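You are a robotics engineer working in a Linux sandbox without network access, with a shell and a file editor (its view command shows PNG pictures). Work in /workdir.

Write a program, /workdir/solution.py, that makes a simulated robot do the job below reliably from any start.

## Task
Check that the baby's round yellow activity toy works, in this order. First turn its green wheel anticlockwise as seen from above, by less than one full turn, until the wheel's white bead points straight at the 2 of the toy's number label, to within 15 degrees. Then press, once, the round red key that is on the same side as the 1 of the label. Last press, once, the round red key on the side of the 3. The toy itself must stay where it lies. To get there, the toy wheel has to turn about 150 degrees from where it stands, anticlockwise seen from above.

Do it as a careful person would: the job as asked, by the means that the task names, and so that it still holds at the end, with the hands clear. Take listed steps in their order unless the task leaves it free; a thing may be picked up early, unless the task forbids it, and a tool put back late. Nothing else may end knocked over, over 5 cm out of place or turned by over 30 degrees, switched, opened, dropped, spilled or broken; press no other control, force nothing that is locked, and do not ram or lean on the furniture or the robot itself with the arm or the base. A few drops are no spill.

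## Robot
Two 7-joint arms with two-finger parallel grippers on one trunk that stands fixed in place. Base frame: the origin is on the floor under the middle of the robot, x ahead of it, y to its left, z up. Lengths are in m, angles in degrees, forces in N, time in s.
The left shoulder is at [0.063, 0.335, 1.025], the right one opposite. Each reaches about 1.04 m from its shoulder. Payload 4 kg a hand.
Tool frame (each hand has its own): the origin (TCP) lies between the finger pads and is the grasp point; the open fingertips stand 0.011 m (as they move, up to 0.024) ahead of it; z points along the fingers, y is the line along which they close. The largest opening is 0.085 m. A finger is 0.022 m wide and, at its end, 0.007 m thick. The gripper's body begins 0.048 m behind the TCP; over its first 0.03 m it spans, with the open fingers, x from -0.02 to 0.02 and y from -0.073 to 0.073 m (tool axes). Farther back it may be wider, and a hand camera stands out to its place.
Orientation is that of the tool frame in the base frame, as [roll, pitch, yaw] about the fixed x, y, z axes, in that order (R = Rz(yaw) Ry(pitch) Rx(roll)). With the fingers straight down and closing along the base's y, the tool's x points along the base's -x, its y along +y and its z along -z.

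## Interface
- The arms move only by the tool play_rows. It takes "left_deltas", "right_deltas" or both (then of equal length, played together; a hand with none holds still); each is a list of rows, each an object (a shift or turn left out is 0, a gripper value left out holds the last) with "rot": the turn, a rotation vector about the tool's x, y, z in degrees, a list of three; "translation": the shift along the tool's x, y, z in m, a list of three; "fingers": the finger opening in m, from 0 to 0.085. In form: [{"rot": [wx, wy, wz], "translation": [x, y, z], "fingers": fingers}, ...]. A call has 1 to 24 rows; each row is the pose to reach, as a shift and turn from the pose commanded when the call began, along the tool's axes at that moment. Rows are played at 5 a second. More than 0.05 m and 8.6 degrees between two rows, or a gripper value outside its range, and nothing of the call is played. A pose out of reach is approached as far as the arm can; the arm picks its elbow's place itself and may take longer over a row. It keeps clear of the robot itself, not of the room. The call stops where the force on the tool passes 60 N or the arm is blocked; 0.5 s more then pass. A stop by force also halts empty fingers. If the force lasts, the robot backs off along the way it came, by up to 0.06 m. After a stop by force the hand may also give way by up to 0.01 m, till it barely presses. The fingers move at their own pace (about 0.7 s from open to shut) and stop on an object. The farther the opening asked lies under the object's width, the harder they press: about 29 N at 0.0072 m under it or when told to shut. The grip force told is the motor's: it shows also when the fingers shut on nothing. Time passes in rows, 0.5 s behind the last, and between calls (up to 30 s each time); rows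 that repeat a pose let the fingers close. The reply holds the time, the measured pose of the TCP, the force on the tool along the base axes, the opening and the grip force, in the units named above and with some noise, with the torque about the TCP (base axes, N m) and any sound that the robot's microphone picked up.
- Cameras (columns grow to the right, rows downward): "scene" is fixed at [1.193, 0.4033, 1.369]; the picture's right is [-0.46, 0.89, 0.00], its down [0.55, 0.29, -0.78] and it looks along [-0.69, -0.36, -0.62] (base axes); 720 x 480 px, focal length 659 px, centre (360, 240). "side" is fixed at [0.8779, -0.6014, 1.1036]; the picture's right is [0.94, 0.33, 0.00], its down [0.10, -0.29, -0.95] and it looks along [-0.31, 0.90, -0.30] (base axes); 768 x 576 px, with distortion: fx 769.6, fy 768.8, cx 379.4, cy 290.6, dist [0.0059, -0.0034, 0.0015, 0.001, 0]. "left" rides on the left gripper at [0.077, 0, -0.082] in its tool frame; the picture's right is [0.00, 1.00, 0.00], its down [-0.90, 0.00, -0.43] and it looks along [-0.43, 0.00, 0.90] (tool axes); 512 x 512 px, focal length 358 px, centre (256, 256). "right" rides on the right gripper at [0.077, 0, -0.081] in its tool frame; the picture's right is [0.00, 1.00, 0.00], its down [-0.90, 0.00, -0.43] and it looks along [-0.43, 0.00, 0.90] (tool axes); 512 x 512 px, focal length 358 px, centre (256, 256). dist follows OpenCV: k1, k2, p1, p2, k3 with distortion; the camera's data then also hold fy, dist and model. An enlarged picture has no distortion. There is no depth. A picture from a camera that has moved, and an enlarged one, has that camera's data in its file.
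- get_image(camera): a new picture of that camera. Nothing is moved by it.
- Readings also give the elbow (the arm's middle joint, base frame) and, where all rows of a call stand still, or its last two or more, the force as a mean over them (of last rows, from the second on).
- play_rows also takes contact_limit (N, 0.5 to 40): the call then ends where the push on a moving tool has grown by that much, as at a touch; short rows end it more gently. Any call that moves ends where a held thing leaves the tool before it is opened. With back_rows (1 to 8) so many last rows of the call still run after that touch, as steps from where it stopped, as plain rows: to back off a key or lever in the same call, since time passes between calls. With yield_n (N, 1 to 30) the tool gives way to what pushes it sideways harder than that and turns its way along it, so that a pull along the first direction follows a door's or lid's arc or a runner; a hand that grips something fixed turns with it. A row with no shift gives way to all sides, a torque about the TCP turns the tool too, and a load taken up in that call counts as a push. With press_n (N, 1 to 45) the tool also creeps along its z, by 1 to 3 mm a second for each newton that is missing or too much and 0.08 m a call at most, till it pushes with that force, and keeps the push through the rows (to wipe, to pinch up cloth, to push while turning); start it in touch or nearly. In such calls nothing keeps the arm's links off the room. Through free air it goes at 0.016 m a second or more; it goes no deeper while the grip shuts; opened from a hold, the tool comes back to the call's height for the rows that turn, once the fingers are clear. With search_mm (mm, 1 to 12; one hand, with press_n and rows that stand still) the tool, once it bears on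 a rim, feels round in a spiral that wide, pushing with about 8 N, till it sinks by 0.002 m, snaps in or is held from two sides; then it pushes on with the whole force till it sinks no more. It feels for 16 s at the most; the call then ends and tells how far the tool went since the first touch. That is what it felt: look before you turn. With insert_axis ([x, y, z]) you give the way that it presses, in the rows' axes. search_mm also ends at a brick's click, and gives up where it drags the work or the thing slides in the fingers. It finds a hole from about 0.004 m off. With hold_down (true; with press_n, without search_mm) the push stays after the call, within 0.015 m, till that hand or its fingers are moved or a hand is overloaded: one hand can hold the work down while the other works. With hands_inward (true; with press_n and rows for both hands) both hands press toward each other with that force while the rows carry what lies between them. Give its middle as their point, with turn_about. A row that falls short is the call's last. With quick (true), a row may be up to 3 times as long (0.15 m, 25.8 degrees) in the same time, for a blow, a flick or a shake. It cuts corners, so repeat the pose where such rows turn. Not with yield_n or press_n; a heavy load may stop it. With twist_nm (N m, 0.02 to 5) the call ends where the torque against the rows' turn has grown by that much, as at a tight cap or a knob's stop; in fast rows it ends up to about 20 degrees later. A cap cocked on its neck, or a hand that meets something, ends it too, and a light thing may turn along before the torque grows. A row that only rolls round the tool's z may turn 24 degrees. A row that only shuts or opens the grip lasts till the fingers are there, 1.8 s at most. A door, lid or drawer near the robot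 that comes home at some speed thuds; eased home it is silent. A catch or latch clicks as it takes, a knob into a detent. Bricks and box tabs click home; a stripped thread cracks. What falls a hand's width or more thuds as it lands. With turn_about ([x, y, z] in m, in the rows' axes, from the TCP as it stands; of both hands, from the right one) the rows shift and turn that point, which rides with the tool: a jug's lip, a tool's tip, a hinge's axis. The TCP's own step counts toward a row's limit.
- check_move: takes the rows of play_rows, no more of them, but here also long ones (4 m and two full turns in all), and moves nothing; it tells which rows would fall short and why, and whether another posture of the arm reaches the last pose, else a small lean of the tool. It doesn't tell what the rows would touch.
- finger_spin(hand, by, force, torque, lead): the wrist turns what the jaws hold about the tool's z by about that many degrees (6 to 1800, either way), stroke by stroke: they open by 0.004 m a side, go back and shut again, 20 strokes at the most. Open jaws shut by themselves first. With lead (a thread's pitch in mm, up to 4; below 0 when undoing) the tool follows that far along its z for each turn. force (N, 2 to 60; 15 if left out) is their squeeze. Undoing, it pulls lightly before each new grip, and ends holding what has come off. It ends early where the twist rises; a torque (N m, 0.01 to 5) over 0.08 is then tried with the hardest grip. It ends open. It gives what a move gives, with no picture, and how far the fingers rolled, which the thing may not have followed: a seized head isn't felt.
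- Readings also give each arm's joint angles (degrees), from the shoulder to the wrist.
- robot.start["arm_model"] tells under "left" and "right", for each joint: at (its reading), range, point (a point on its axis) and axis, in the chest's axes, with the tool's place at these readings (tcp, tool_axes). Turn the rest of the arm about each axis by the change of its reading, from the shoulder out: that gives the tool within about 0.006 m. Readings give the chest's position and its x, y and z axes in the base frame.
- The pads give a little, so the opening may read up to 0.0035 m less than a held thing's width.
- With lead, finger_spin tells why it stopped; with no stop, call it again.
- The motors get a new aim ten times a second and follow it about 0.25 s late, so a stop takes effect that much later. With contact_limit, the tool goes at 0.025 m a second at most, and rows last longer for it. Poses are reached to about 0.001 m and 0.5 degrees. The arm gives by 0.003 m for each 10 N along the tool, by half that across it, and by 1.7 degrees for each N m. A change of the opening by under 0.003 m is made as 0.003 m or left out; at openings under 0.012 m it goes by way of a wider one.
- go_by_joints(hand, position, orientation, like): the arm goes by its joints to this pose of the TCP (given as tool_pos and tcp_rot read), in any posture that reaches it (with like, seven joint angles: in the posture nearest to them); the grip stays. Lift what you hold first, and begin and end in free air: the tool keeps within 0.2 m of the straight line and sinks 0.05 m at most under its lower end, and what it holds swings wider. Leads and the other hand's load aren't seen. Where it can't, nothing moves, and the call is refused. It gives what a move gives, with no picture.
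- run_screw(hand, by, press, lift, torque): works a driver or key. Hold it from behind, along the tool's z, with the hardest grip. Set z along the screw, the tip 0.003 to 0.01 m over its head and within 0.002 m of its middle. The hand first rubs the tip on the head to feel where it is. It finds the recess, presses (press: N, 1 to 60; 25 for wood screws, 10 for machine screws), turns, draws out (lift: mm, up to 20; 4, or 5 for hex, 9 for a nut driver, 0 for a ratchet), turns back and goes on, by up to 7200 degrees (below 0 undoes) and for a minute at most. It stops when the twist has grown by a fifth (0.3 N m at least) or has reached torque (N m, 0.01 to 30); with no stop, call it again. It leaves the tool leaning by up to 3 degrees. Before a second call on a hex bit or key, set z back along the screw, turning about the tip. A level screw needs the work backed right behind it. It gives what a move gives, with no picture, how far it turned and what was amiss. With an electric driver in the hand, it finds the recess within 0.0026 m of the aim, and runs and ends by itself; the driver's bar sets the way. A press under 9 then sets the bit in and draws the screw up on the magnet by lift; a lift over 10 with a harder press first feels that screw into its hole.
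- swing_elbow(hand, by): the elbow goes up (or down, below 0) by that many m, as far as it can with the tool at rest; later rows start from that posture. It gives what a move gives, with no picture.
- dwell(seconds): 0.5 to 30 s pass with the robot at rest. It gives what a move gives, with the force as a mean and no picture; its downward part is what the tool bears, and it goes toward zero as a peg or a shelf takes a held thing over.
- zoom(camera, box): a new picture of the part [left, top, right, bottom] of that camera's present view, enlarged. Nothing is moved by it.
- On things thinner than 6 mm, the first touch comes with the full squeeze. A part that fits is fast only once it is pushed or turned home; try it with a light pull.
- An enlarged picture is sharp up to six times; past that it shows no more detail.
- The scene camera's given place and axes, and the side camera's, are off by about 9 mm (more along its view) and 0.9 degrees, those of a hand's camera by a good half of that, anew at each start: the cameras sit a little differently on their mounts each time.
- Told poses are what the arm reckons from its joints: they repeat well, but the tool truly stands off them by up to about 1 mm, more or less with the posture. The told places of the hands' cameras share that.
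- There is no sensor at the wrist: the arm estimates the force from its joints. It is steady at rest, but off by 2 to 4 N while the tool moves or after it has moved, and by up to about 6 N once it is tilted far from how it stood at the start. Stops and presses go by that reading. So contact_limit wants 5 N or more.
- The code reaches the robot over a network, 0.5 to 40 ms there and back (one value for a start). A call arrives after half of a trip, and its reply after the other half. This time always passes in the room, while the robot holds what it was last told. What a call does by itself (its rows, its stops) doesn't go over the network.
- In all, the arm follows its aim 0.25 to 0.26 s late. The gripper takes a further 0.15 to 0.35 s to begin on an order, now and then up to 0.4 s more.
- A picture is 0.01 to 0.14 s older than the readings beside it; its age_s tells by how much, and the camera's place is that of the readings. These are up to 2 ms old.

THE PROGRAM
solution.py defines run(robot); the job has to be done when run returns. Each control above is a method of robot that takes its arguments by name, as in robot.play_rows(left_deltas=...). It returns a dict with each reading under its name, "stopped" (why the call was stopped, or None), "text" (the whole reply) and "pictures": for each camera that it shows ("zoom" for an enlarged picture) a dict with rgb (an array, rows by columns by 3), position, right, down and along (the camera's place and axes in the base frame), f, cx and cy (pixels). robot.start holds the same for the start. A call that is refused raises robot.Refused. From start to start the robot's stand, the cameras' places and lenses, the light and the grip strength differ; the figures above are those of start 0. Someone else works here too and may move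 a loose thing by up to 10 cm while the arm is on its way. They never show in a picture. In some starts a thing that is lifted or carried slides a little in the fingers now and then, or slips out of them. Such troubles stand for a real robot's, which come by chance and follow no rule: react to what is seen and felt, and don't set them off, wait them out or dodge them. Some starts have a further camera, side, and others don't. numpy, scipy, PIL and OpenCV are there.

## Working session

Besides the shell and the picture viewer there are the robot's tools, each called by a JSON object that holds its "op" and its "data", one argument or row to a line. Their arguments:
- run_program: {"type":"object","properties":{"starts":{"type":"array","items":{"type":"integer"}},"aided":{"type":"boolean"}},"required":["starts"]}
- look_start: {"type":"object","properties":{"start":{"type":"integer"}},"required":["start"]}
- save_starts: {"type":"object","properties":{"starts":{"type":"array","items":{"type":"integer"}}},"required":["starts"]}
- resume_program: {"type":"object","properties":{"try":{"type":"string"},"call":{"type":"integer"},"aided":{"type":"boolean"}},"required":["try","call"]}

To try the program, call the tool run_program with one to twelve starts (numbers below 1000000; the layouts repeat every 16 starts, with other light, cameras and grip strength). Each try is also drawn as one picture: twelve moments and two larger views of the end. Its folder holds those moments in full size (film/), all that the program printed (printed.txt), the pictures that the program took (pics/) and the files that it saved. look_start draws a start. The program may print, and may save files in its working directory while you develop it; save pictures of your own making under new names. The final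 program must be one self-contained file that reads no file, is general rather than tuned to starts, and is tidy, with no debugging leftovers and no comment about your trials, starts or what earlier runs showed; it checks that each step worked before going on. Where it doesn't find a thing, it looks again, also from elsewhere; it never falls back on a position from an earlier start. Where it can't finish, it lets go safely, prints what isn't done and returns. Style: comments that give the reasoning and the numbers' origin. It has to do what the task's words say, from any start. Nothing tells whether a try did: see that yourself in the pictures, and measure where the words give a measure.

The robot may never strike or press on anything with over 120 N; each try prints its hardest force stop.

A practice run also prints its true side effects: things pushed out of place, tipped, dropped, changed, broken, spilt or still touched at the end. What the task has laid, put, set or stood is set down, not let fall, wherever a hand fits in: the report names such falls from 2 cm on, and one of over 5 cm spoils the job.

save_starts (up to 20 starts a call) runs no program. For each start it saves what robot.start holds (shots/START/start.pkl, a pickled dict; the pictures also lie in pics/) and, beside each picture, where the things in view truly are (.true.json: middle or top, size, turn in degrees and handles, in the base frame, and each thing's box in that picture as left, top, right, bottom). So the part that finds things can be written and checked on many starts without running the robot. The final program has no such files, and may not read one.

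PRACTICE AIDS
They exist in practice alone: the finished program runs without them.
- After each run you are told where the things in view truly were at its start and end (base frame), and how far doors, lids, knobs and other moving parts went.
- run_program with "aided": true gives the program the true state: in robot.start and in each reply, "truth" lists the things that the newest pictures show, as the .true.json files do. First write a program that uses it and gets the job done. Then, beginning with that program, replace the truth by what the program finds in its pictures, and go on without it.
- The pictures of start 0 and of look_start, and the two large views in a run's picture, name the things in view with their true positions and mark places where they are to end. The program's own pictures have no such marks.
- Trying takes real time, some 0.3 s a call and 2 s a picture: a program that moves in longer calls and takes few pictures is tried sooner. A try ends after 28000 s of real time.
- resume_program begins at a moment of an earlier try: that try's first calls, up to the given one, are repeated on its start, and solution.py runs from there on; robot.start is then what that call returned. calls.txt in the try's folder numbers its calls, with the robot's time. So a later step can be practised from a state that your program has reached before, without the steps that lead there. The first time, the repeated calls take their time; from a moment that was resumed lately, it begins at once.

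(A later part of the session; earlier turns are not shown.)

View /workdir/pics/m_scene.png

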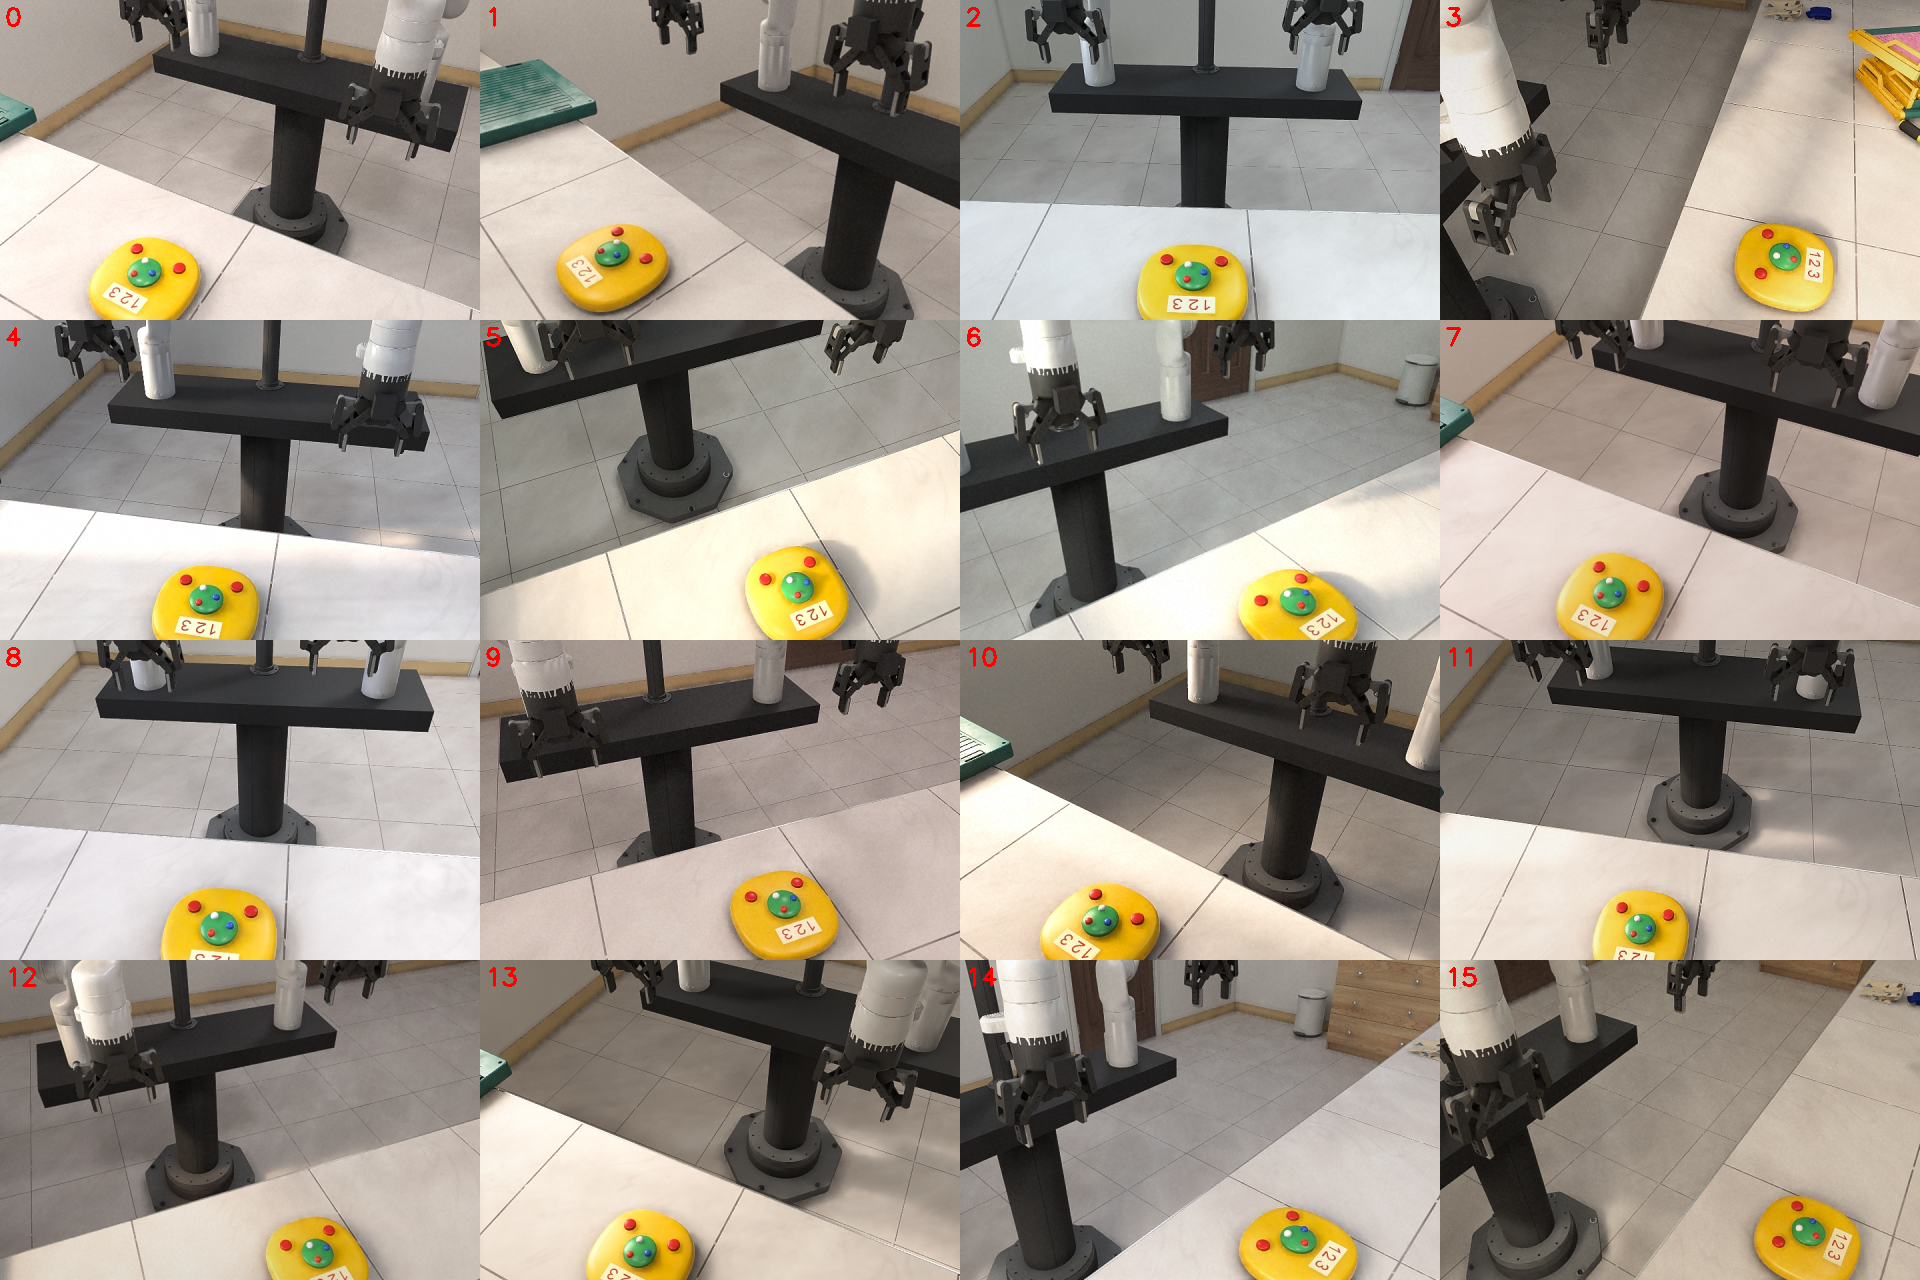

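View /workdir/pics/m_side.png

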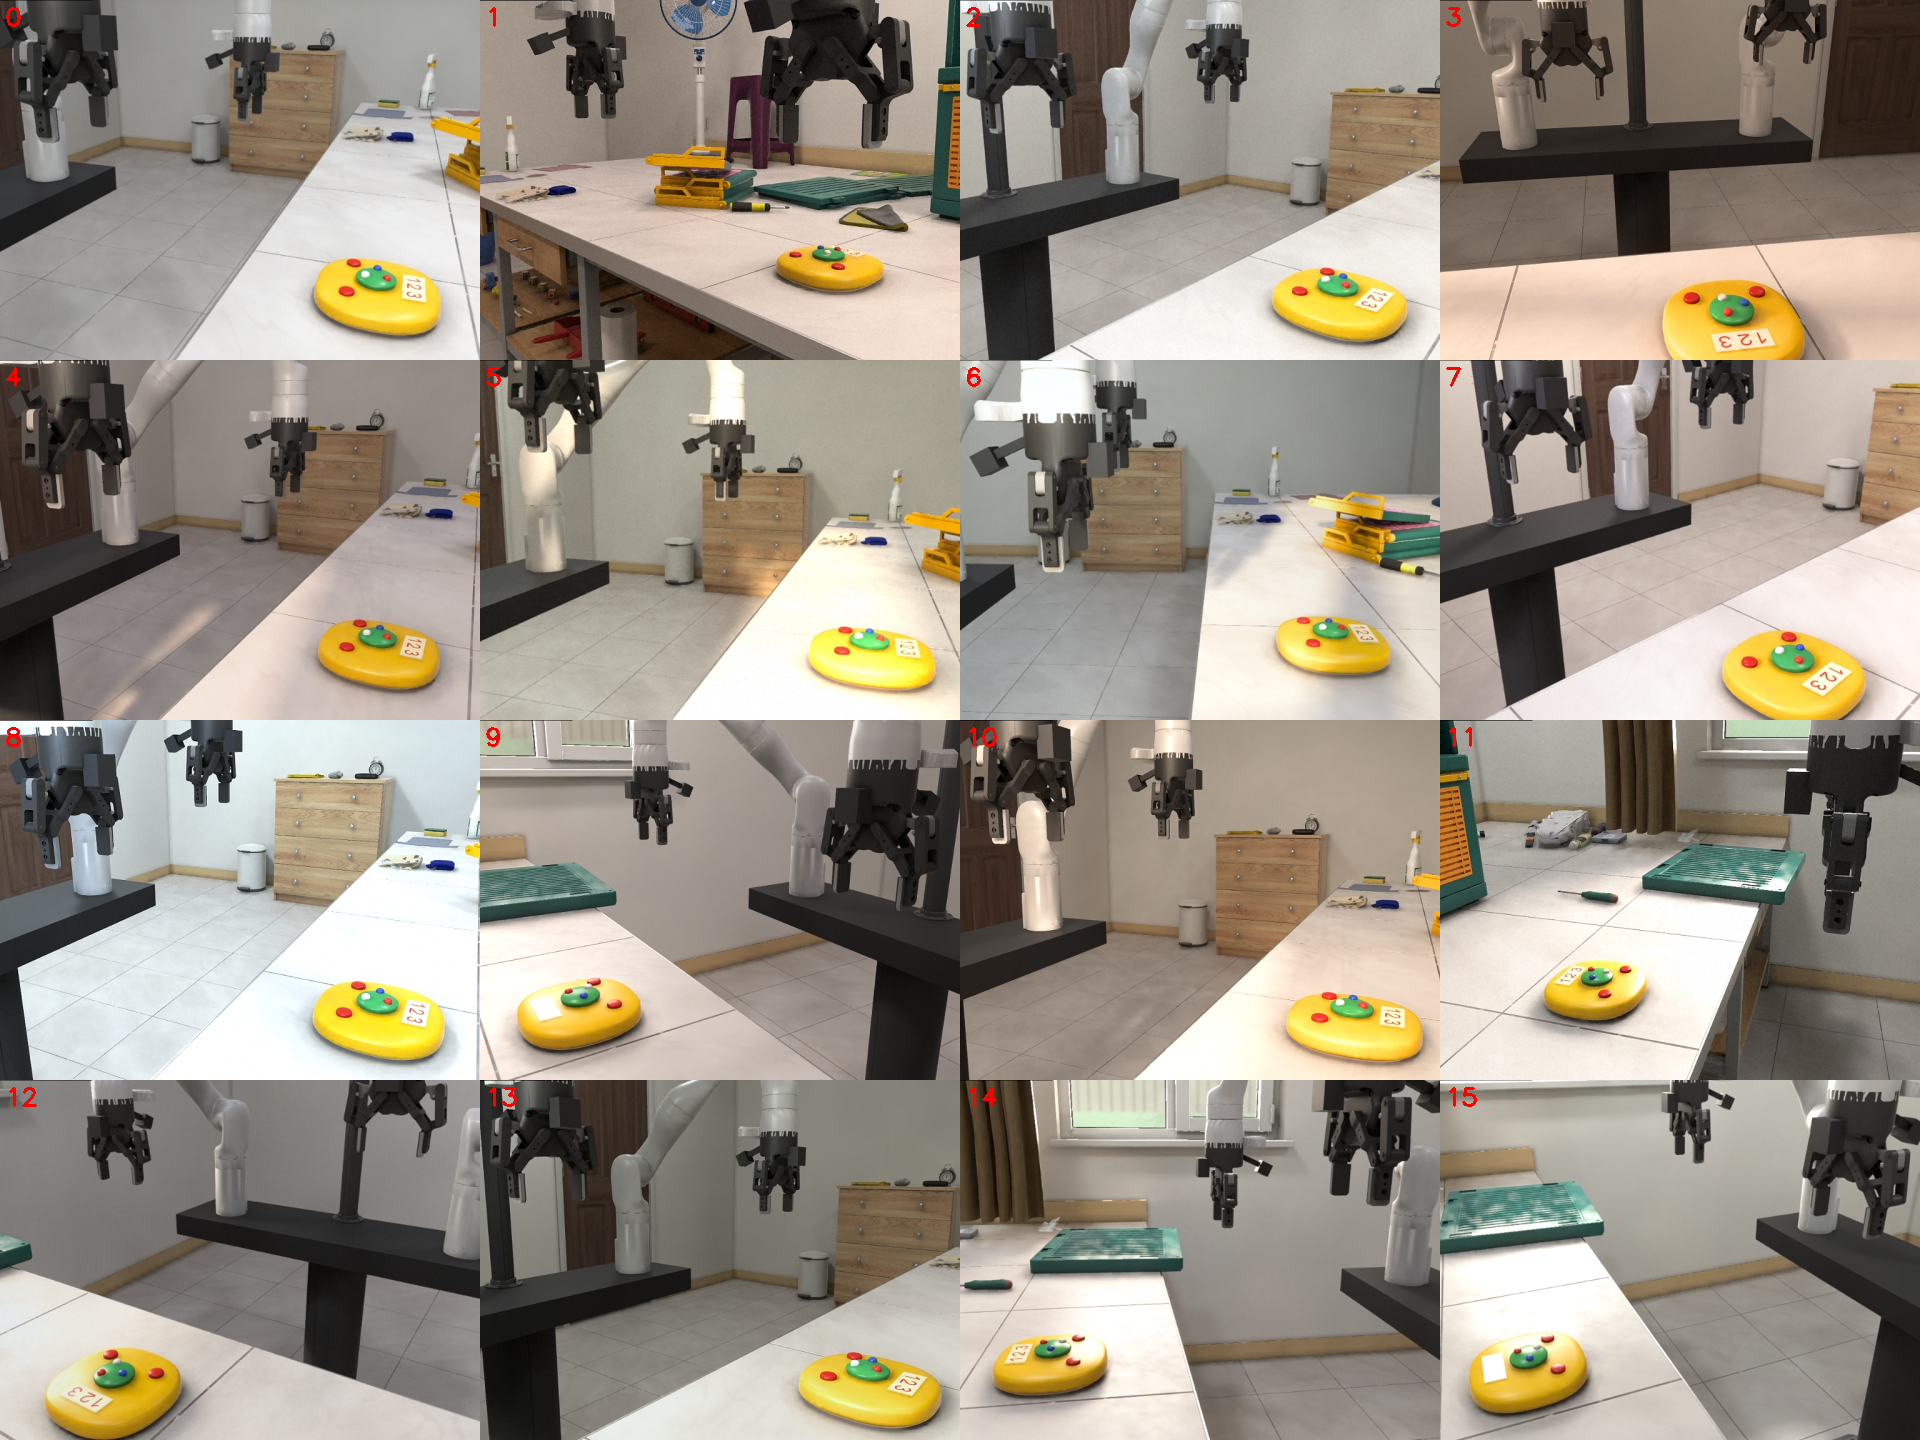

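```bash
cd /workdir; mkdir -p dev; cat > dev/base.py <<'EOF'
import numpy as np, pickle
from scipy.spatial.transform import Rotation as Rot

def pose_of(reply, hand):
    return np.array(reply[f"{hand}_tool_pos"], float), Rot.from_euler("xyz", reply[f"{hand}_tcp_rot"], degrees=True).as_matrix()

def lean(heading, tilt):
    """fingers point down and outward along heading; camera on top"""
    h, t = np.radians([heading, tilt])
    out = np.array([np.cos(h), np.sin(h), 0]); up = np.array([0, 0, 1.0])
    z = out*np.sin(t) - up*np.cos(t)
    x = out*np.cos(t) + up*np.sin(t)
    return np.column_stack([x, np.cross(z, x), z])

class Arm:
    def __init__(s, robot, hand):
        s.r, s.hand = robot, hand
        s.last = robot.start
        s.p, s.R = pose_of(robot.start, hand)
    def rows(s, poses, fingers=None):
        out = []
        for p, R in poses:
            row = {"translation": (s.R.T @ (p - s.p)).tolist(), "rot": Rot.from_matrix(s.R.T @ R).as_rotvec(degrees=True).tolist()}
            if fingers is not None: row["fingers"] = fingers
            out.append(row)
        return out
    def play(s, poses, fingers=None, **kw):
        for i in range(0, len(poses), 24):
            part = poses[i:i+24]
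            s.last = s.r.play_rows(**{f"{s.hand}_deltas": s.rows(part, fingers)}, **kw)
            if s.last["stopped"]:
                s.p, s.R = pose_of(s.last, s.hand)
                break
            s.p, s.R = part[-1]
        return s.last
    def line(s, p, R=None, step=0.03, turn=7):
        R = s.R if R is None else R
        p = np.array(p, float)
        rv = Rot.from_matrix(s.R.T @ R).as_rotvec()
        n = int(max(1, np.ceil(np.linalg.norm(p - s.p)/step), np.ceil(np.degrees(np.linalg.norm(rv))/turn)))
        return [(s.p + (p - s.p)*k/n, s.R @ Rot.from_rotvec(rv*k/n).as_matrix()) for k in range(1, n+1)]
    def go(s, p, R=None, fingers=None, step=0.03, turn=7, **kw):
        return s.play(s.line(p, R, step, turn), fingers, **kw)
    def joints(s, p, R, like=None):
        kw = {} if like is None else dict(like=like)
        s.last = s.r.go_by_joints(hand=s.hand, position=list(map(float,p)), orientation=Rot.from_matrix(R).as_euler("xyz", degrees=True).tolist(), **kw)
        s.p, s.R = pose_of(s.last, s.hand)
        return s.last
    def show(s, tag=""):
        l = s.last; h = s.hand
        p, R = pose_of(l, h)
        print(tag, "t", l["time_s"], "pos", p, "err mm", np.round((p - s.p)*1000, 1), "rot err", np.round(Rot.from_matrix(R @ s.R.T).as_rotvec(degrees=True), 2), "F", l[f"{h}_contact_force"], "T", l[f"{h}_wrist_torque"], "open", l[f"{h}_opening"], l[f"{h}_grasp_force"], "q", l[f"{h}_joint angles"], "stop", l["stopped"], {k: v for k, v in l.items() if "sound" in k})
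EOF
cat > dev/e1.py <<'EOF'
def run(robot):
    T = {t["name"]: t for t in robot.start["truth"]}
    print(robot.start["truth"])
    w = np.array(T["toy wheel"]["centre"])
    a = Arm(robot, "left")
    z = robot.zoom(camera="side", box=[520, 390, 690, 500])
    print(z["text"], z.keys(), {k: v for k, v in z["pictures"]["zoom"].items() if k != "rgb"})
    z = robot.zoom(camera="scene", box=[160, 350, 300, 470])
    sh = np.array([0.063, 0.335])
    hd = np.degrees(np.arctan2(*(w[:2]-sh)[::-1]))
    for tilt in (0, 20, 25, 30, 35):
        r = robot.check_move(left_deltas=a.rows([(w + [0, 0, 0.01], lean(hd, tilt))]))
        print(tilt, r["text"], r.keys())
    R = lean(hd, 40)
    r = a.joints(w + [0, 0, 0.06] - 0.06*R[:, 2], R)
    print(r["text"]); a.show()
    pics = []
    r = robot.get_image(camera="left"); print(r["text"], r.keys()); pics.append(r)
    r = a.go(w + [0, 0, 0.03] - 0.03*R[:, 2], R); print(r["text"], r["pictures"].keys()); a.show()
    r = robot.get_image(camera="left"); pics.append(r)
    r = robot.zoom(camera="left", box=[156, 156, 356, 356]); pics.append(r)
    r = robot.get_image(camera="side"); pics.append(r)
    r = robot.get_image(camera="scene"); pics.append(r)
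    pickle.dump(pics, open("e1.pkl", "wb"))
EOF
cat dev/base.py dev/e1.py > solution.py
```

```text
(no output)
```

{"op": "run_program", "data": {
  "starts": [0],
  "aided": true
}}

```text
start 0: the program ran to its end; ended at 9 s after 14 calls; force stops 0; side effects: none; picture: runs/002_start0/film.png
truly, at the start (base frame, m): toy wheel middle [0.868, 0.05, 0.759], turned to 60.0 degrees (shut 0.0, open 180.0); left toy key middle [0.832, 0.095, 0.754], slid to -0.0 (shut 0.0, open 0.003); right toy key middle [0.832, 0.005, 0.754], slid to -0.0 (shut 0.0, open 0.003)
truly, at the end (base frame, m): toy wheel middle [0.868, 0.05, 0.759], turned to 60.0 degrees (shut 0.0, open 180.0); left toy key middle [0.832, 0.095, 0.754], slid to -0.0 (shut 0.0, open 0.003); right toy key middle [0.832, 0.005, 0.754], slid to -0.0 (shut 0.0, open 0.003); baby activity toy middle [0.87, 0.05, 0.736], turned -90.0 degrees
truly, parts that move: toy wheel turns from 0 (shut) to 180 (open) degrees: 60 at the start, 60 to 60 on the way, 60 at the end; left toy key slides from 0 (shut) to 3 (open) mm: -0 at the start, -0 to -0 on the way, -0 at the end; right toy key slides from 0 (shut) to 3 (open) mm: -0 at the start, -0 to -0 on the way, -0 at the end
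rt', 'truth', 'pictures'])
30 left hand would fall short: row 1 (row 1: joint 7 at its end (1 is at the shoulder); short by 0.342 m and 126.0 degrees; another posture of the arm reaches the last pose) dict_keys(['stopped', 'text', 'left hand would fall short', 'truth', 'pictures'])
35 left hand would fall short: row 1 (row 1: joint 7 at its end (1 is at the shoulder); short by 0.339 m and 125.0 degrees; another posture of the arm reaches the last pose) dict_keys(['stopped', 'text', 'left hand would fall short', 'truth', 'pictures'])
time_s: 7.6
left_tool_pos: [0.8314, 0.0631, 0.8645]
left_tcp_rot: [179.9, -39.8, -19.1]
left_contact_force: [-0.1, 1.9, -0.1]
left_wrist_torque: [-0.23, 0.13, -0.16]
left_opening: 0.085
left_grasp_force: 0.0
left_joint angles: [12.5, 56.7, -14.1, 64.5, 27.7, 21.3, -19.4]
left_elbow: [0.404, 0.2589, 1.2572]
right_tool_pos: [0.5233, -0.1474, 0.993]
right_tcp_rot: [-180.0, -0.1, 179.9]
right_contact_force: [0.2, -0.5, -0.4]
right_wrist_torque: [0.04, 0.01, 0.01]
right_opening: 0.085
right_grasp_force: 0.1
right_joint angles: [1.4, 32.2, -34.0, 78.3, 18.0, 74.9, 143.9]
right_elbow: [0.2811, -0.3311, 1.3831]
chest position: [-0.0, 0.0, 1.0248]
chest axes: [[1.0, 0.0, 0.0], [0.0, 1.0, 0.0], [0.0, 0.0, 1.0]]
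 t 7.6 pos [0.8314 0.0631 0.8645] err mm [0. 0. 0.] rot err [0. 0. 0.] F [-0.1, 1.9, -0.1] T [-0.23, 0.13, -0.16] open 0.085 0.0 q [12.5, 56.7, -14.1, 64.5, 27.7, 21.3, -19.4] stop None {}
taken dict_keys(['stopped', 'text', 'taken', 'truth', 'pictures'])
time_s: 8.6
left_tool_pos: [0.8503, 0.0558, 0.8128]
left_tcp_rot: [179.9, -40.3, -19.6]
left_contact_force: [-0.3, 0.7, 0.4]
left_wrist_torque: [-0.04, -0.01, -0.06]
left_opening: 0.085
left_grasp_force: 0.1
left_joint angles: [13.4, 63.3, -12.9, 60.2, 27.9, 18.3, -19.0]
left_elbow: [0.4259, 0.2488, 1.2147]
right_tool_pos: [0.5233, -0.1474, 0.993]
right_tcp_rot: [-180.0, 0.0, 179.9]
right_contact_force: [0.0, -0.1, -0.7]
right_wrist_torque: [0.0, -0.02, -0.01]
right_opening: 0.085
right_grasp_force: 0.1
right_joint angles: [1.4, 32.2, -34.0, 78.3, 18.0, 74.9, 143.9]
right_elbow: [0.2811, -0.3311, 1.3831]
left joints allow a turn about the tool's z of: [220.0, -220.0]
chest position: [-0.0, 0.0, 1.0248]
chest axes: [[1.0, 0.0, 0.0], [0.0, 1.0, 0.0], [0.0, 0.0, 1.0]] dict_keys([])
 t 8.6 pos [0.8503 0.0558 0.8128] err mm [ 0.5 -0.6  0.8] rot err [-0.17 -0.26 -0.17] F [-0.3, 0.7, 0.4] T [-0.04, -0.01, -0.06] open 0.085 0.1 q [13.4, 63.3, -12.9, 60.2, 27.9, 18.3, -19.0] stop None {}
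```

```bash
cd /workdir; ls runs/002_start0 runs/002_start0/*/; cat runs/002_start0/calls.txt | cut -c1-200; head -c 4500 runs/002_start0/printed.txt
```

```text
runs/002_start0:
calls.txt
e1.pkl
film
film.png
pics
printed.txt
solution.py

runs/002_start0/film/:
00_0s.png
01_0s.png
02_8s.png
03_8s.png
04_8s.png
05_8s.png
06_9s.png
07_9s.png
08_9s.png
09_9s.png
10_9s.png
11_9s.png

runs/002_start0/pics/:
000_left.json
000_left.png
000_right.json
000_right.png
000_scene.json
000_scene.png
000_side.json
000_side.png
001_zoom.json
001_zoom.png
002_zoom.json
002_zoom.png
010_left.json
010_left.png
012_left.json
012_left.png
013_zoom.json
013_zoom.png
014_side.json
014_side.png
015_scene.json
015_scene.png
1 0.1 s zoom
2 0.1 s zoom
3 0.1 s check_move
4 0.1 s check_move
5 0.2 s check_move
6 0.2 s check_move
7 0.2 s check_move
8 7.6 s go_by_joints
9 7.6 s get_image
10 8.6 s play_rows
11 8.6 s get_image
12 8.6 s zoom
13 8.6 s get_image
14 8.7 s get_image
[{'name': 'toy wheel', 'centre': [0.868, 0.05, 0.759], 'moves': 'turns', 'axis': [0.0, 0.0, 1.0], 'pivot': [0.868, 0.05, 0.754], 'now': 60.0, 'shut_open': [0.0, 180.0]}, {'name': 'left toy key', 'centre': [0.832, 0.095, 0.754], 'moves': 'slides', 'axis': [0.0, 0.0, -1.0], 'now': -0.0, 'shut_open': [0.0, 0.003]}, {'name': 'right toy key', 'centre': [0.832, 0.005, 0.754], 'moves': 'slides', 'axis': [0.0, 0.0, -1.0], 'now': -0.0, 'shut_open': [0.0, 0.003]}]
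4.53 times; it has an f, cx and cy of its own dict_keys(['stopped', 'text', '4.53 times; it has an f, cx and cy of its own', 'truth', 'pictures']) {'position': array([ 0.8779, -0.6014,  1.1036]), 'right': array([0.945 , 0.3272, 0.    ]), 'down': array([ 0.0993, -0.2868, -0.9528]), 'along': array([-0.3118,  0.9004, -0.3035]), 'f': 3486.4, 'cx': -635.4, 'cy': -410.1, 'age_s': 0.09}
0 left hand would fall short: row 1 (row 1: joint 7 at its end (1 is at the shoulder); short by 0.35 m and 128.0 degrees; no clear posture reaches the last pose from here) dict_keys(['stopped', 'text', 'left hand would fall short', 'truth', 'pictures'])
20 left hand would fall short: row 1 (row 1: joint 7 at its end (1 is at the shoulder); short by 0.345 m and 127.0 degrees; no clear posture reaches the last pose from here; it does with the tool turned by [-5.0, -14.0, 0.0] degrees about the base axes) dict_keys(['stopped', 'text', 'left hand would fall short', 'truth', 'pictures'])
25 left hand would fall short: row 1 (row 1: joint 7 at its end (1 is at the shoulder); short by 0.343 m and 126.0 degrees; another posture of the arm reaches the last pose) dict_keys(['stopped', 'text', 'left hand would fall short', 'truth', 'pictures'])
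30 left hand would fall short: row 1 (row 1: joint 7 at its end (1 is at the shoulder); short by 0.342 m and 126.0 degrees; another posture of the arm reaches the last pose) dict_keys(['stopped', 'text', 'left hand would fall short', 'truth', 'pictures'])
35 left hand would fall short: row 1 (row 1: joint 7 at its end (1 is at the shoulder); short by 0.339 m and 125.0 degrees; another posture of the arm reaches the last pose) dict_keys(['stopped', 'text', 'left hand would fall short', 'truth', 'pictures'])
time_s: 7.6
left_tool_pos: [0.8314, 0.0631, 0.8645]
left_tcp_rot: [179.9, -39.8, -19.1]
left_contact_force: [-0.1, 1.9, -0.1]
left_wrist_torque: [-0.23, 0.13, -0.16]
left_opening: 0.085
left_grasp_force: 0.0
left_joint angles: [12.5, 56.7, -14.1, 64.5, 27.7, 21.3, -19.4]
left_elbow: [0.404, 0.2589, 1.2572]
right_tool_pos: [0.5233, -0.1474, 0.993]
right_tcp_rot: [-180.0, -0.1, 179.9]
right_contact_force: [0.2, -0.5, -0.4]
right_wrist_torque: [0.04, 0.01, 0.01]
right_opening: 0.085
right_grasp_force: 0.1
right_joint angles: [1.4, 32.2, -34.0, 78.3, 18.0, 74.9, 143.9]
right_elbow: [0.2811, -0.3311, 1.3831]
chest position: [-0.0, 0.0, 1.0248]
chest axes: [[1.0, 0.0, 0.0], [0.0, 1.0, 0.0], [0.0, 0.0, 1.0]]
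 t 7.6 pos [0.8314 0.0631 0.8645] err mm [0. 0. 0.] rot err [0. 0. 0.] F [-0.1, 1.9, -0.1] T [-0.23, 0.13, -0.16] open 0.085 0.0 q [12.5, 56.7, -14.1, 64.5, 27.7, 21.3, -19.4] stop None {}
taken dict_keys(['stopped', 'text', 'taken', 'truth', 'pictures'])
time_s: 8.6
left_tool_pos: [0.8503, 0.0558, 0.8128]
left_tcp_rot: [179.9, -40.3, -19.6]
left_contact_force: [-0.3, 0.7, 0.4]
left_wrist_torque: [-0.04, -0.01, -0.06]
left_opening: 0.085
left_grasp_force: 0.1
left_joint angles: [13.4, 63.3, -12.9, 60.2, 27.9, 18.3, -19.0]
left_elbow: [0.4259, 0.2488, 1.2147]
right_tool_pos: [0.5233, -0.1474, 0.993]
right_tcp_rot: [-180.0, 0.0, 179.9]
right_contact_force: [0.0, -0.1, -0.7]
right_wrist_torque: [0.0, -0.02, -0.01]
right_opening: 0.085
right_grasp_force: 0.1
right_joint angles: [1.4, 32.2, -34.0, 78.3, 18.0, 74.9, 143.9]
right_elbow: [0.2811, -0.3311, 1.3831]
left joints allow a turn about the tool's z of: [220.0, -220.0]
chest position: [-0.0, 0.0, 1.0248]
chest axes: [[1.0, 0.0, 0.0], [0.0, 1.0, 0.0], [0.0, 0.0, 1.0]] dict_keys([])
 t 8.6 pos [0.8503 0.0558 0.8128] err mm [ 0.5 -0.6  0.8] rot err [-0.17 -0.26 -0.17] F [-0.3, 0.7, 0.4] T [-0.04, -0.01, -0.06] open 0.085 0.1 q [13.4, 63.3, -12.9, 60.2, 27.9, 18.3, -19.0] stop None {}
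```

View /workdir/runs/002_start0/film.png

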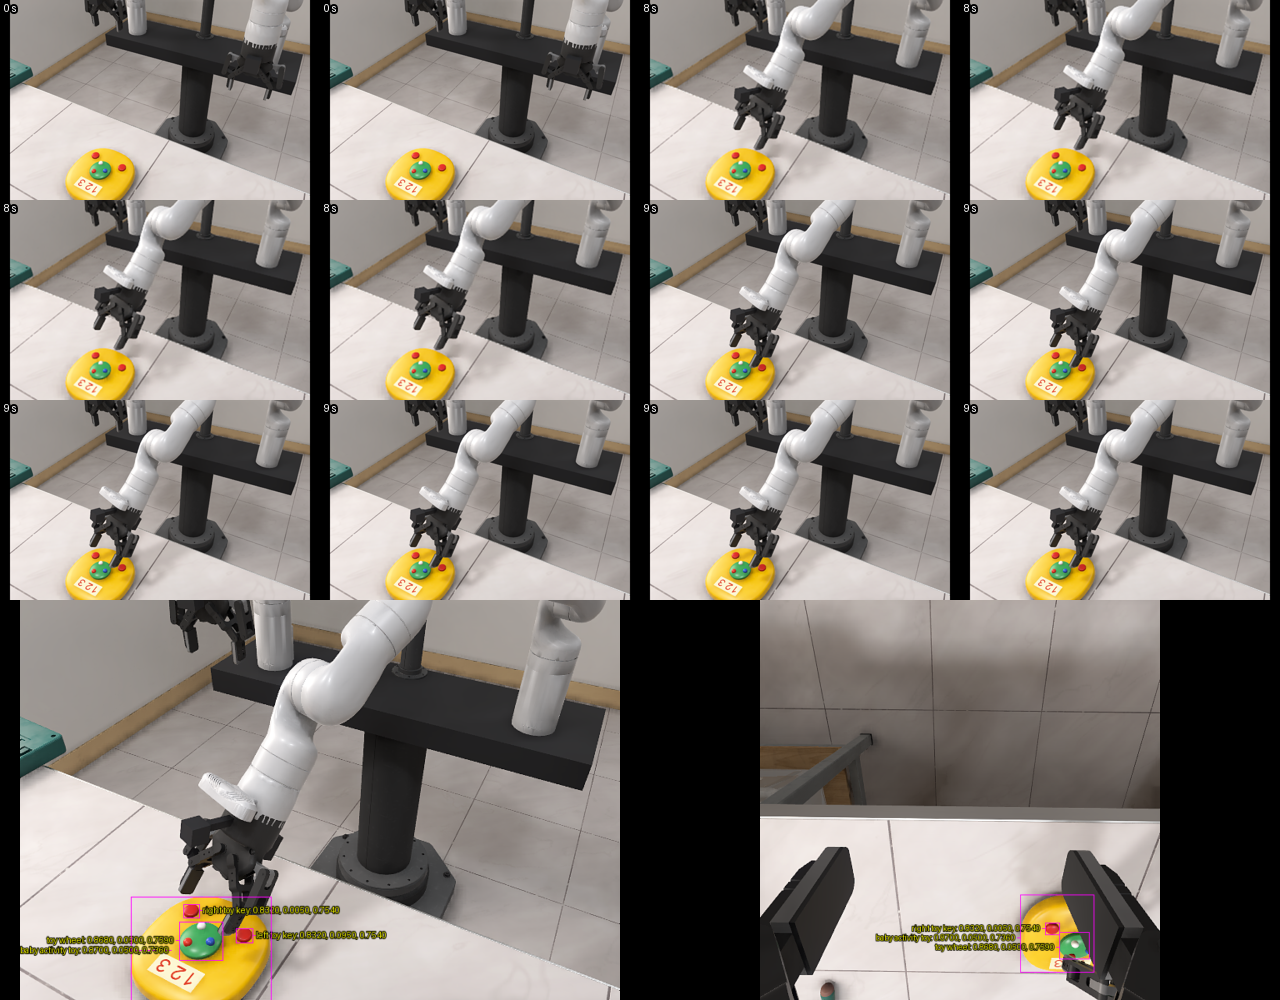

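View /workdir/runs/002_start0/pics/001_zoom.png

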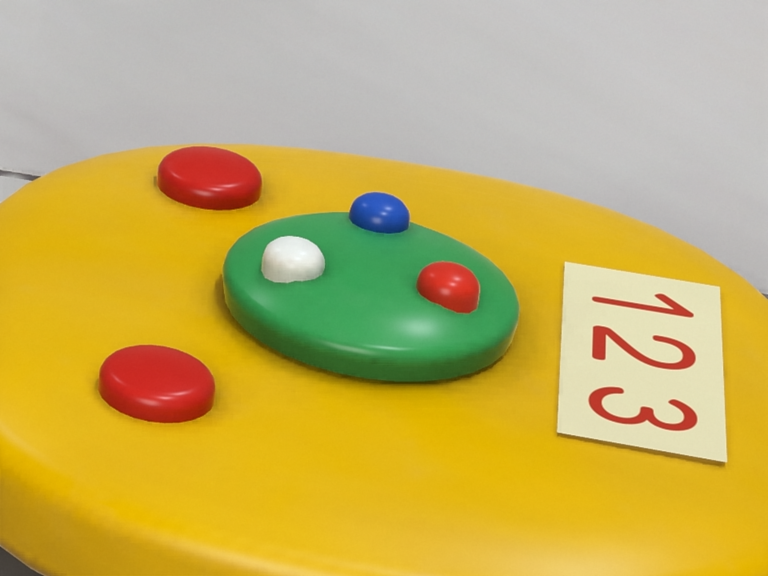

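View /workdir/runs/002_start0/pics/010_left.png

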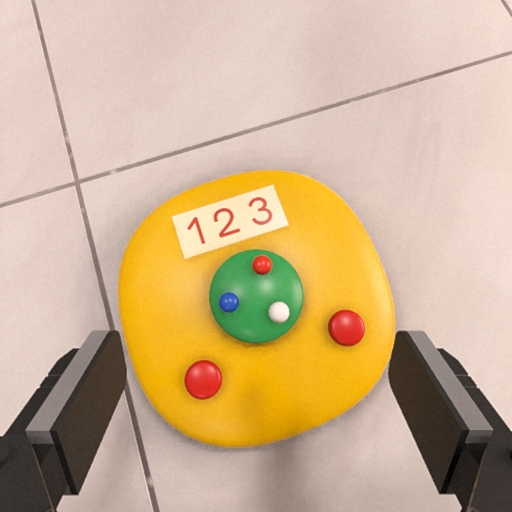

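View /workdir/runs/002_start0/pics/012_left.png

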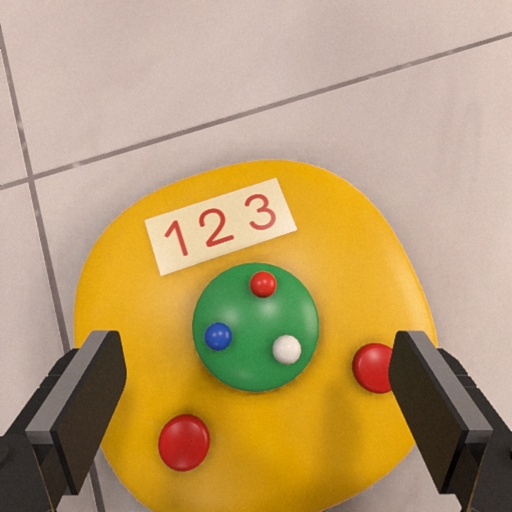

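View /workdir/runs/002_start0/pics/014_side.png

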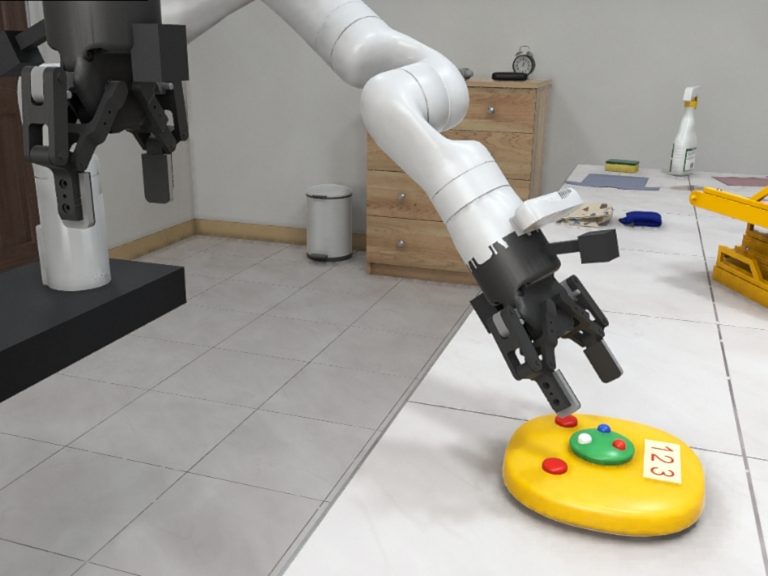

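```bash
cd /workdir; cat > dev/e2.py <<'EOF'
def tip_ahead(w):
    f = lambda w: np.sqrt(0.05715**2 - (w/2 - 0.0049)**2)
    return 0.011 + 0.013*(f(w) - f(0.085))/(f(0.0) - f(0.085))
def at_corner(c, R, w):
    return np.array(c) - R @ np.array([-0.011, 0, tip_ahead(w)])
def tr(robot, cam="left"):
    r = robot.get_image(camera=cam)
    print("   ", [(t["name"], t["centre"], t.get("now", t.get("yaw"))) for t in r["truth"]])
    return r
def extra(l):
    print("    extra:", [x for x in l["text"].split("\n") if not x.startswith(("left_", "right_", "chest", "time_s", "left joints"))])
def run(robot):
    T = {t["name"]: t for t in robot.start["truth"]}
    w = np.array(T["toy wheel"]["centre"])
    a = Arm(robot, "left")
    sh = np.array([0.063, 0.335])
    hd = np.degrees(np.arctan2(*(w[:2]-sh)[::-1]))
    tilt = 35
    R = lean(hd, tilt)
    a.joints(w + [0, 0, 0.06] - 0.06*R[:, 2], R); a.show()
    R = lean(hd-25, tilt)
    c = np.array([w[0], w[1], 0.775])
    a.go(at_corner(c, R, 0.064), R, fingers=0.064); a.show("above")
    c[2] = 0.758
    a.go(at_corner(c, R, 0.064), R, step=0.01); a.show("near")
    for k in range(12):
        c[2] -= 0.001
        a.play([(at_corner(c, R, 0.064), R)]*3); a.show(f"z {c[2]:.4f}")
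        if a.last["left_contact_force"][2] > 5: break
    robot.zoom(camera="side", box=[500, 350, 700, 500])
    tr(robot)
    c[2] += 0.004
    for s in range(3):
        R = lean(hd-25, tilt)
        a.go(at_corner(c, R, 0.05), R); a.show("pre")
        a.play([(a.p, a.R)]*5, fingers=0.046); a.show("grip"); extra(a.last)
        robot.zoom(camera="side", box=[500, 350, 700, 500])
        tr(robot)
        a.play([(at_corner(c, lean(hd+d, tilt), 0.05), lean(hd+d, tilt)) for d in np.linspace(-25, 25, 13)[1:]]); a.show("turned"); extra(a.last)
        tr(robot)
        a.play([(a.p, a.R)]*4, fingers=0.064); a.show("open")
        tr(robot)
        up = c + [0, 0, 0.02]
        a.go(at_corner(up, a.R, 0.05))
        a.play([(at_corner(up, lean(hd+d, tilt), 0.05), lean(hd+d, tilt)) for d in np.linspace(25, -25, 9)[1:]]); a.show("back")
    R = lean(hd, tilt)
    a.go(w + [0, 0, 0.06] - 0.06*R[:, 2], R, fingers=0.085)
    tr(robot)
    for name in ("left toy key", "right toy key"):
        k = np.array(T[name]["centre"])
        c = k + [0, 0, 0.03]
        a.go(at_corner(c, R, 0), R, fingers=0.0); a.show("above key")
        c[2] = k[2] + 0.005
        a.go(at_corner(c, R, 0), R, step=0.01); a.show("near key")
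        for i in range(14):
            c[2] -= 0.001
            a.play([(at_corner(c, R, 0), R)]*3); a.show(f"z {c[2]:.4f}"); extra(a.last)
            if name[0] == "l": tr(robot, "side")
            if a.last["left_contact_force"][2] > 18: break
        robot.zoom(camera="side", box=[500, 350, 700, 500])
        c[2] = k[2] + 0.03
        a.go(at_corner(c, R, 0), R); a.show("up"); extra(a.last)
    a.go(w + [0, 0, 0.06] - 0.06*R[:, 2], R, fingers=0.085)
    tr(robot)
EOF
cat dev/base.py dev/e2.py > solution.py
```

```text
(no output)
```

{"op": "run_program", "data": {
  "starts": [0],
  "aided": true
}}

```text
start 0: the program ran to its end; ended at 93 s after 98 calls; force stops 0; side effects: none; picture: runs/003_start0/film.png
truly, at the start (base frame, m): toy wheel middle [0.868, 0.05, 0.759], turned to 60.0 degrees (shut 0.0, open 180.0); left toy key middle [0.832, 0.095, 0.754], slid to -0.0 (shut 0.0, open 0.003); right toy key middle [0.832, 0.005, 0.754], slid to -0.0 (shut 0.0, open 0.003)
truly, at the end (base frame, m): toy wheel middle [0.865, 0.052, 0.759], turned to 206.2 degrees (shut 0.0, open 180.0); left toy key middle [0.827, 0.095, 0.754], slid to -0.0 (shut 0.0, open 0.003); right toy key middle [0.832, 0.005, 0.754], slid to -0.0 (shut 0.0, open 0.003); baby activity toy middle [0.867, 0.052, 0.737], turned -87.0 degrees
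truly, parts that move: toy wheel turns from 0 (shut) to 180 (open) degrees: 60 at the start, 59 to 206.2 on the way, 206.2 at the end; left toy key slides from 0 (shut) to 3 (open) mm: -0 at the start, -0 to 3 on the way, -0 at the end; right toy key slides from 0 (shut) to 3 (open) mm: -0 at the start, -0 to 3 on the way, -0 at the end
6, -19.0, 54.5, 38.4, 27.3, -28.4] stop None {}
    extra: []
z 0.7530 t 81.8 pos [0.8272 0.0066 0.782 ] err mm [-0.3  0.   3. ] rot err [-0.25 -0.23  0.18] F [-2.5, 0.2, 5.9] T [0.14, -0.14, 0.24] open 0.0 19.0 q [16.4, 67.7, -19.0, 54.3, 38.4, 27.5, -28.4] stop None {}
    extra: []
z 0.7520 t 82.9 pos [0.8271 0.0066 0.7819] err mm [-0.4  0.   3.9] rot err [-0.36 -0.3   0.12] F [-1.9, -0.6, 6.1] T [0.13, -0.15, 0.24] open 0.0 19.2 q [16.3, 67.7, -19.0, 54.5, 38.4, 27.2, -28.5] stop None {}
    extra: []
z 0.7510 t 84.0 pos [0.8272 0.0066 0.7819] err mm [-0.3  0.   4.9] rot err [-0.25 -0.23  0.18] F [-3.6, 0.6, 7.5] T [0.16, -0.12, 0.25] open 0.0 19.3 q [16.4, 67.7, -19.0, 54.3, 38.4, 27.4, -28.4] stop None {}
    extra: []
z 0.7500 t 85.1 pos [0.8272 0.0066 0.7819] err mm [-0.3  0.   5.9] rot err [-0.4  -0.39  0.12] F [-3.3, 0.0, 8.0] T [0.14, -0.13, 0.26] open 0.0 19.4 q [16.4, 67.6, -18.9, 54.6, 38.4, 27.1, -28.6] stop None {}
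    extra: []
z 0.7490 t 86.2 pos [0.8272 0.0067 0.7818] err mm [-0.3  0.1  6.8] rot err [-0.4  -0.39  0.12] F [-3.9, 0.3, 9.0] T [0.13, -0.13, 0.26] open 0.0 19.1 q [16.4, 67.6, -18.8, 54.6, 38.4, 27.0, -28.6] stop None {}
    extra: []
z 0.7480 t 87.3 pos [0.8272 0.0067 0.7818] err mm [-0.3  0.1  7.8] rot err [-0.4  -0.39  0.12] F [-4.6, 0.6, 10.0] T [0.13, -0.13, 0.26] open 0.0 18.6 q [16.4, 67.6, -18.8, 54.6, 38.4, 26.9, -28.6] stop None {}
    extra: []
z 0.7470 t 88.5 pos [0.8272 0.0066 0.7818] err mm [-0.3  0.   8.8] rot err [-0.43 -0.48  0.12] F [-5.3, 0.8, 11.0] T [0.14, -0.12, 0.26] open 0.0 19.5 q [16.4, 67.6, -18.8, 54.7, 38.4, 26.9, -28.7] stop None {}
    extra: []
z 0.7460 t 89.6 pos [0.8274 0.0066 0.7817] err mm [-0.1  0.   9.7] rot err [-0.43 -0.48  0.12] F [-5.5, 0.9, 11.5] T [0.16, -0.15, 0.27] open 0.0 19.1 q [16.4, 67.6, -18.7, 54.7, 38.4, 26.8, -28.7] stop None {}
    extra: []
z 0.7450 t 90.7 pos [0.8277 0.0065 0.7817] err mm [ 0.2 -0.1 10.7] rot err [-0.46 -0.58  0.12] F [-6.3, 1.8, 12.2] T [0.1, -0.22, 0.16] open 0.0 18.6 q [16.4, 67.7, -18.7, 54.6, 38.4, 26.8, -28.7] stop None {}
    extra: []
up t 91.8 pos [0.827  0.0077 0.8105] err mm [-0.5  1.1  0.5] rot err [-0.22 -0.13  0.18] F [-0.5, 1.2, 0.1] T [-0.22, -0.24, -0.12] open 0.0 23.1 q [15.9, 65.4, -20.2, 54.0, 37.2, 30.3, -26.7] stop None {}
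    extra: []
    [('toy wheel', [0.865, 0.052, 0.759], 206.2), ('left toy key', [0.827, 0.095, 0.754], -0.0), ('right toy key', [0.832, 0.005, 0.754], -0.0), ('baby activity toy', [0.867, 0.052, 0.737], -87.0)]
```

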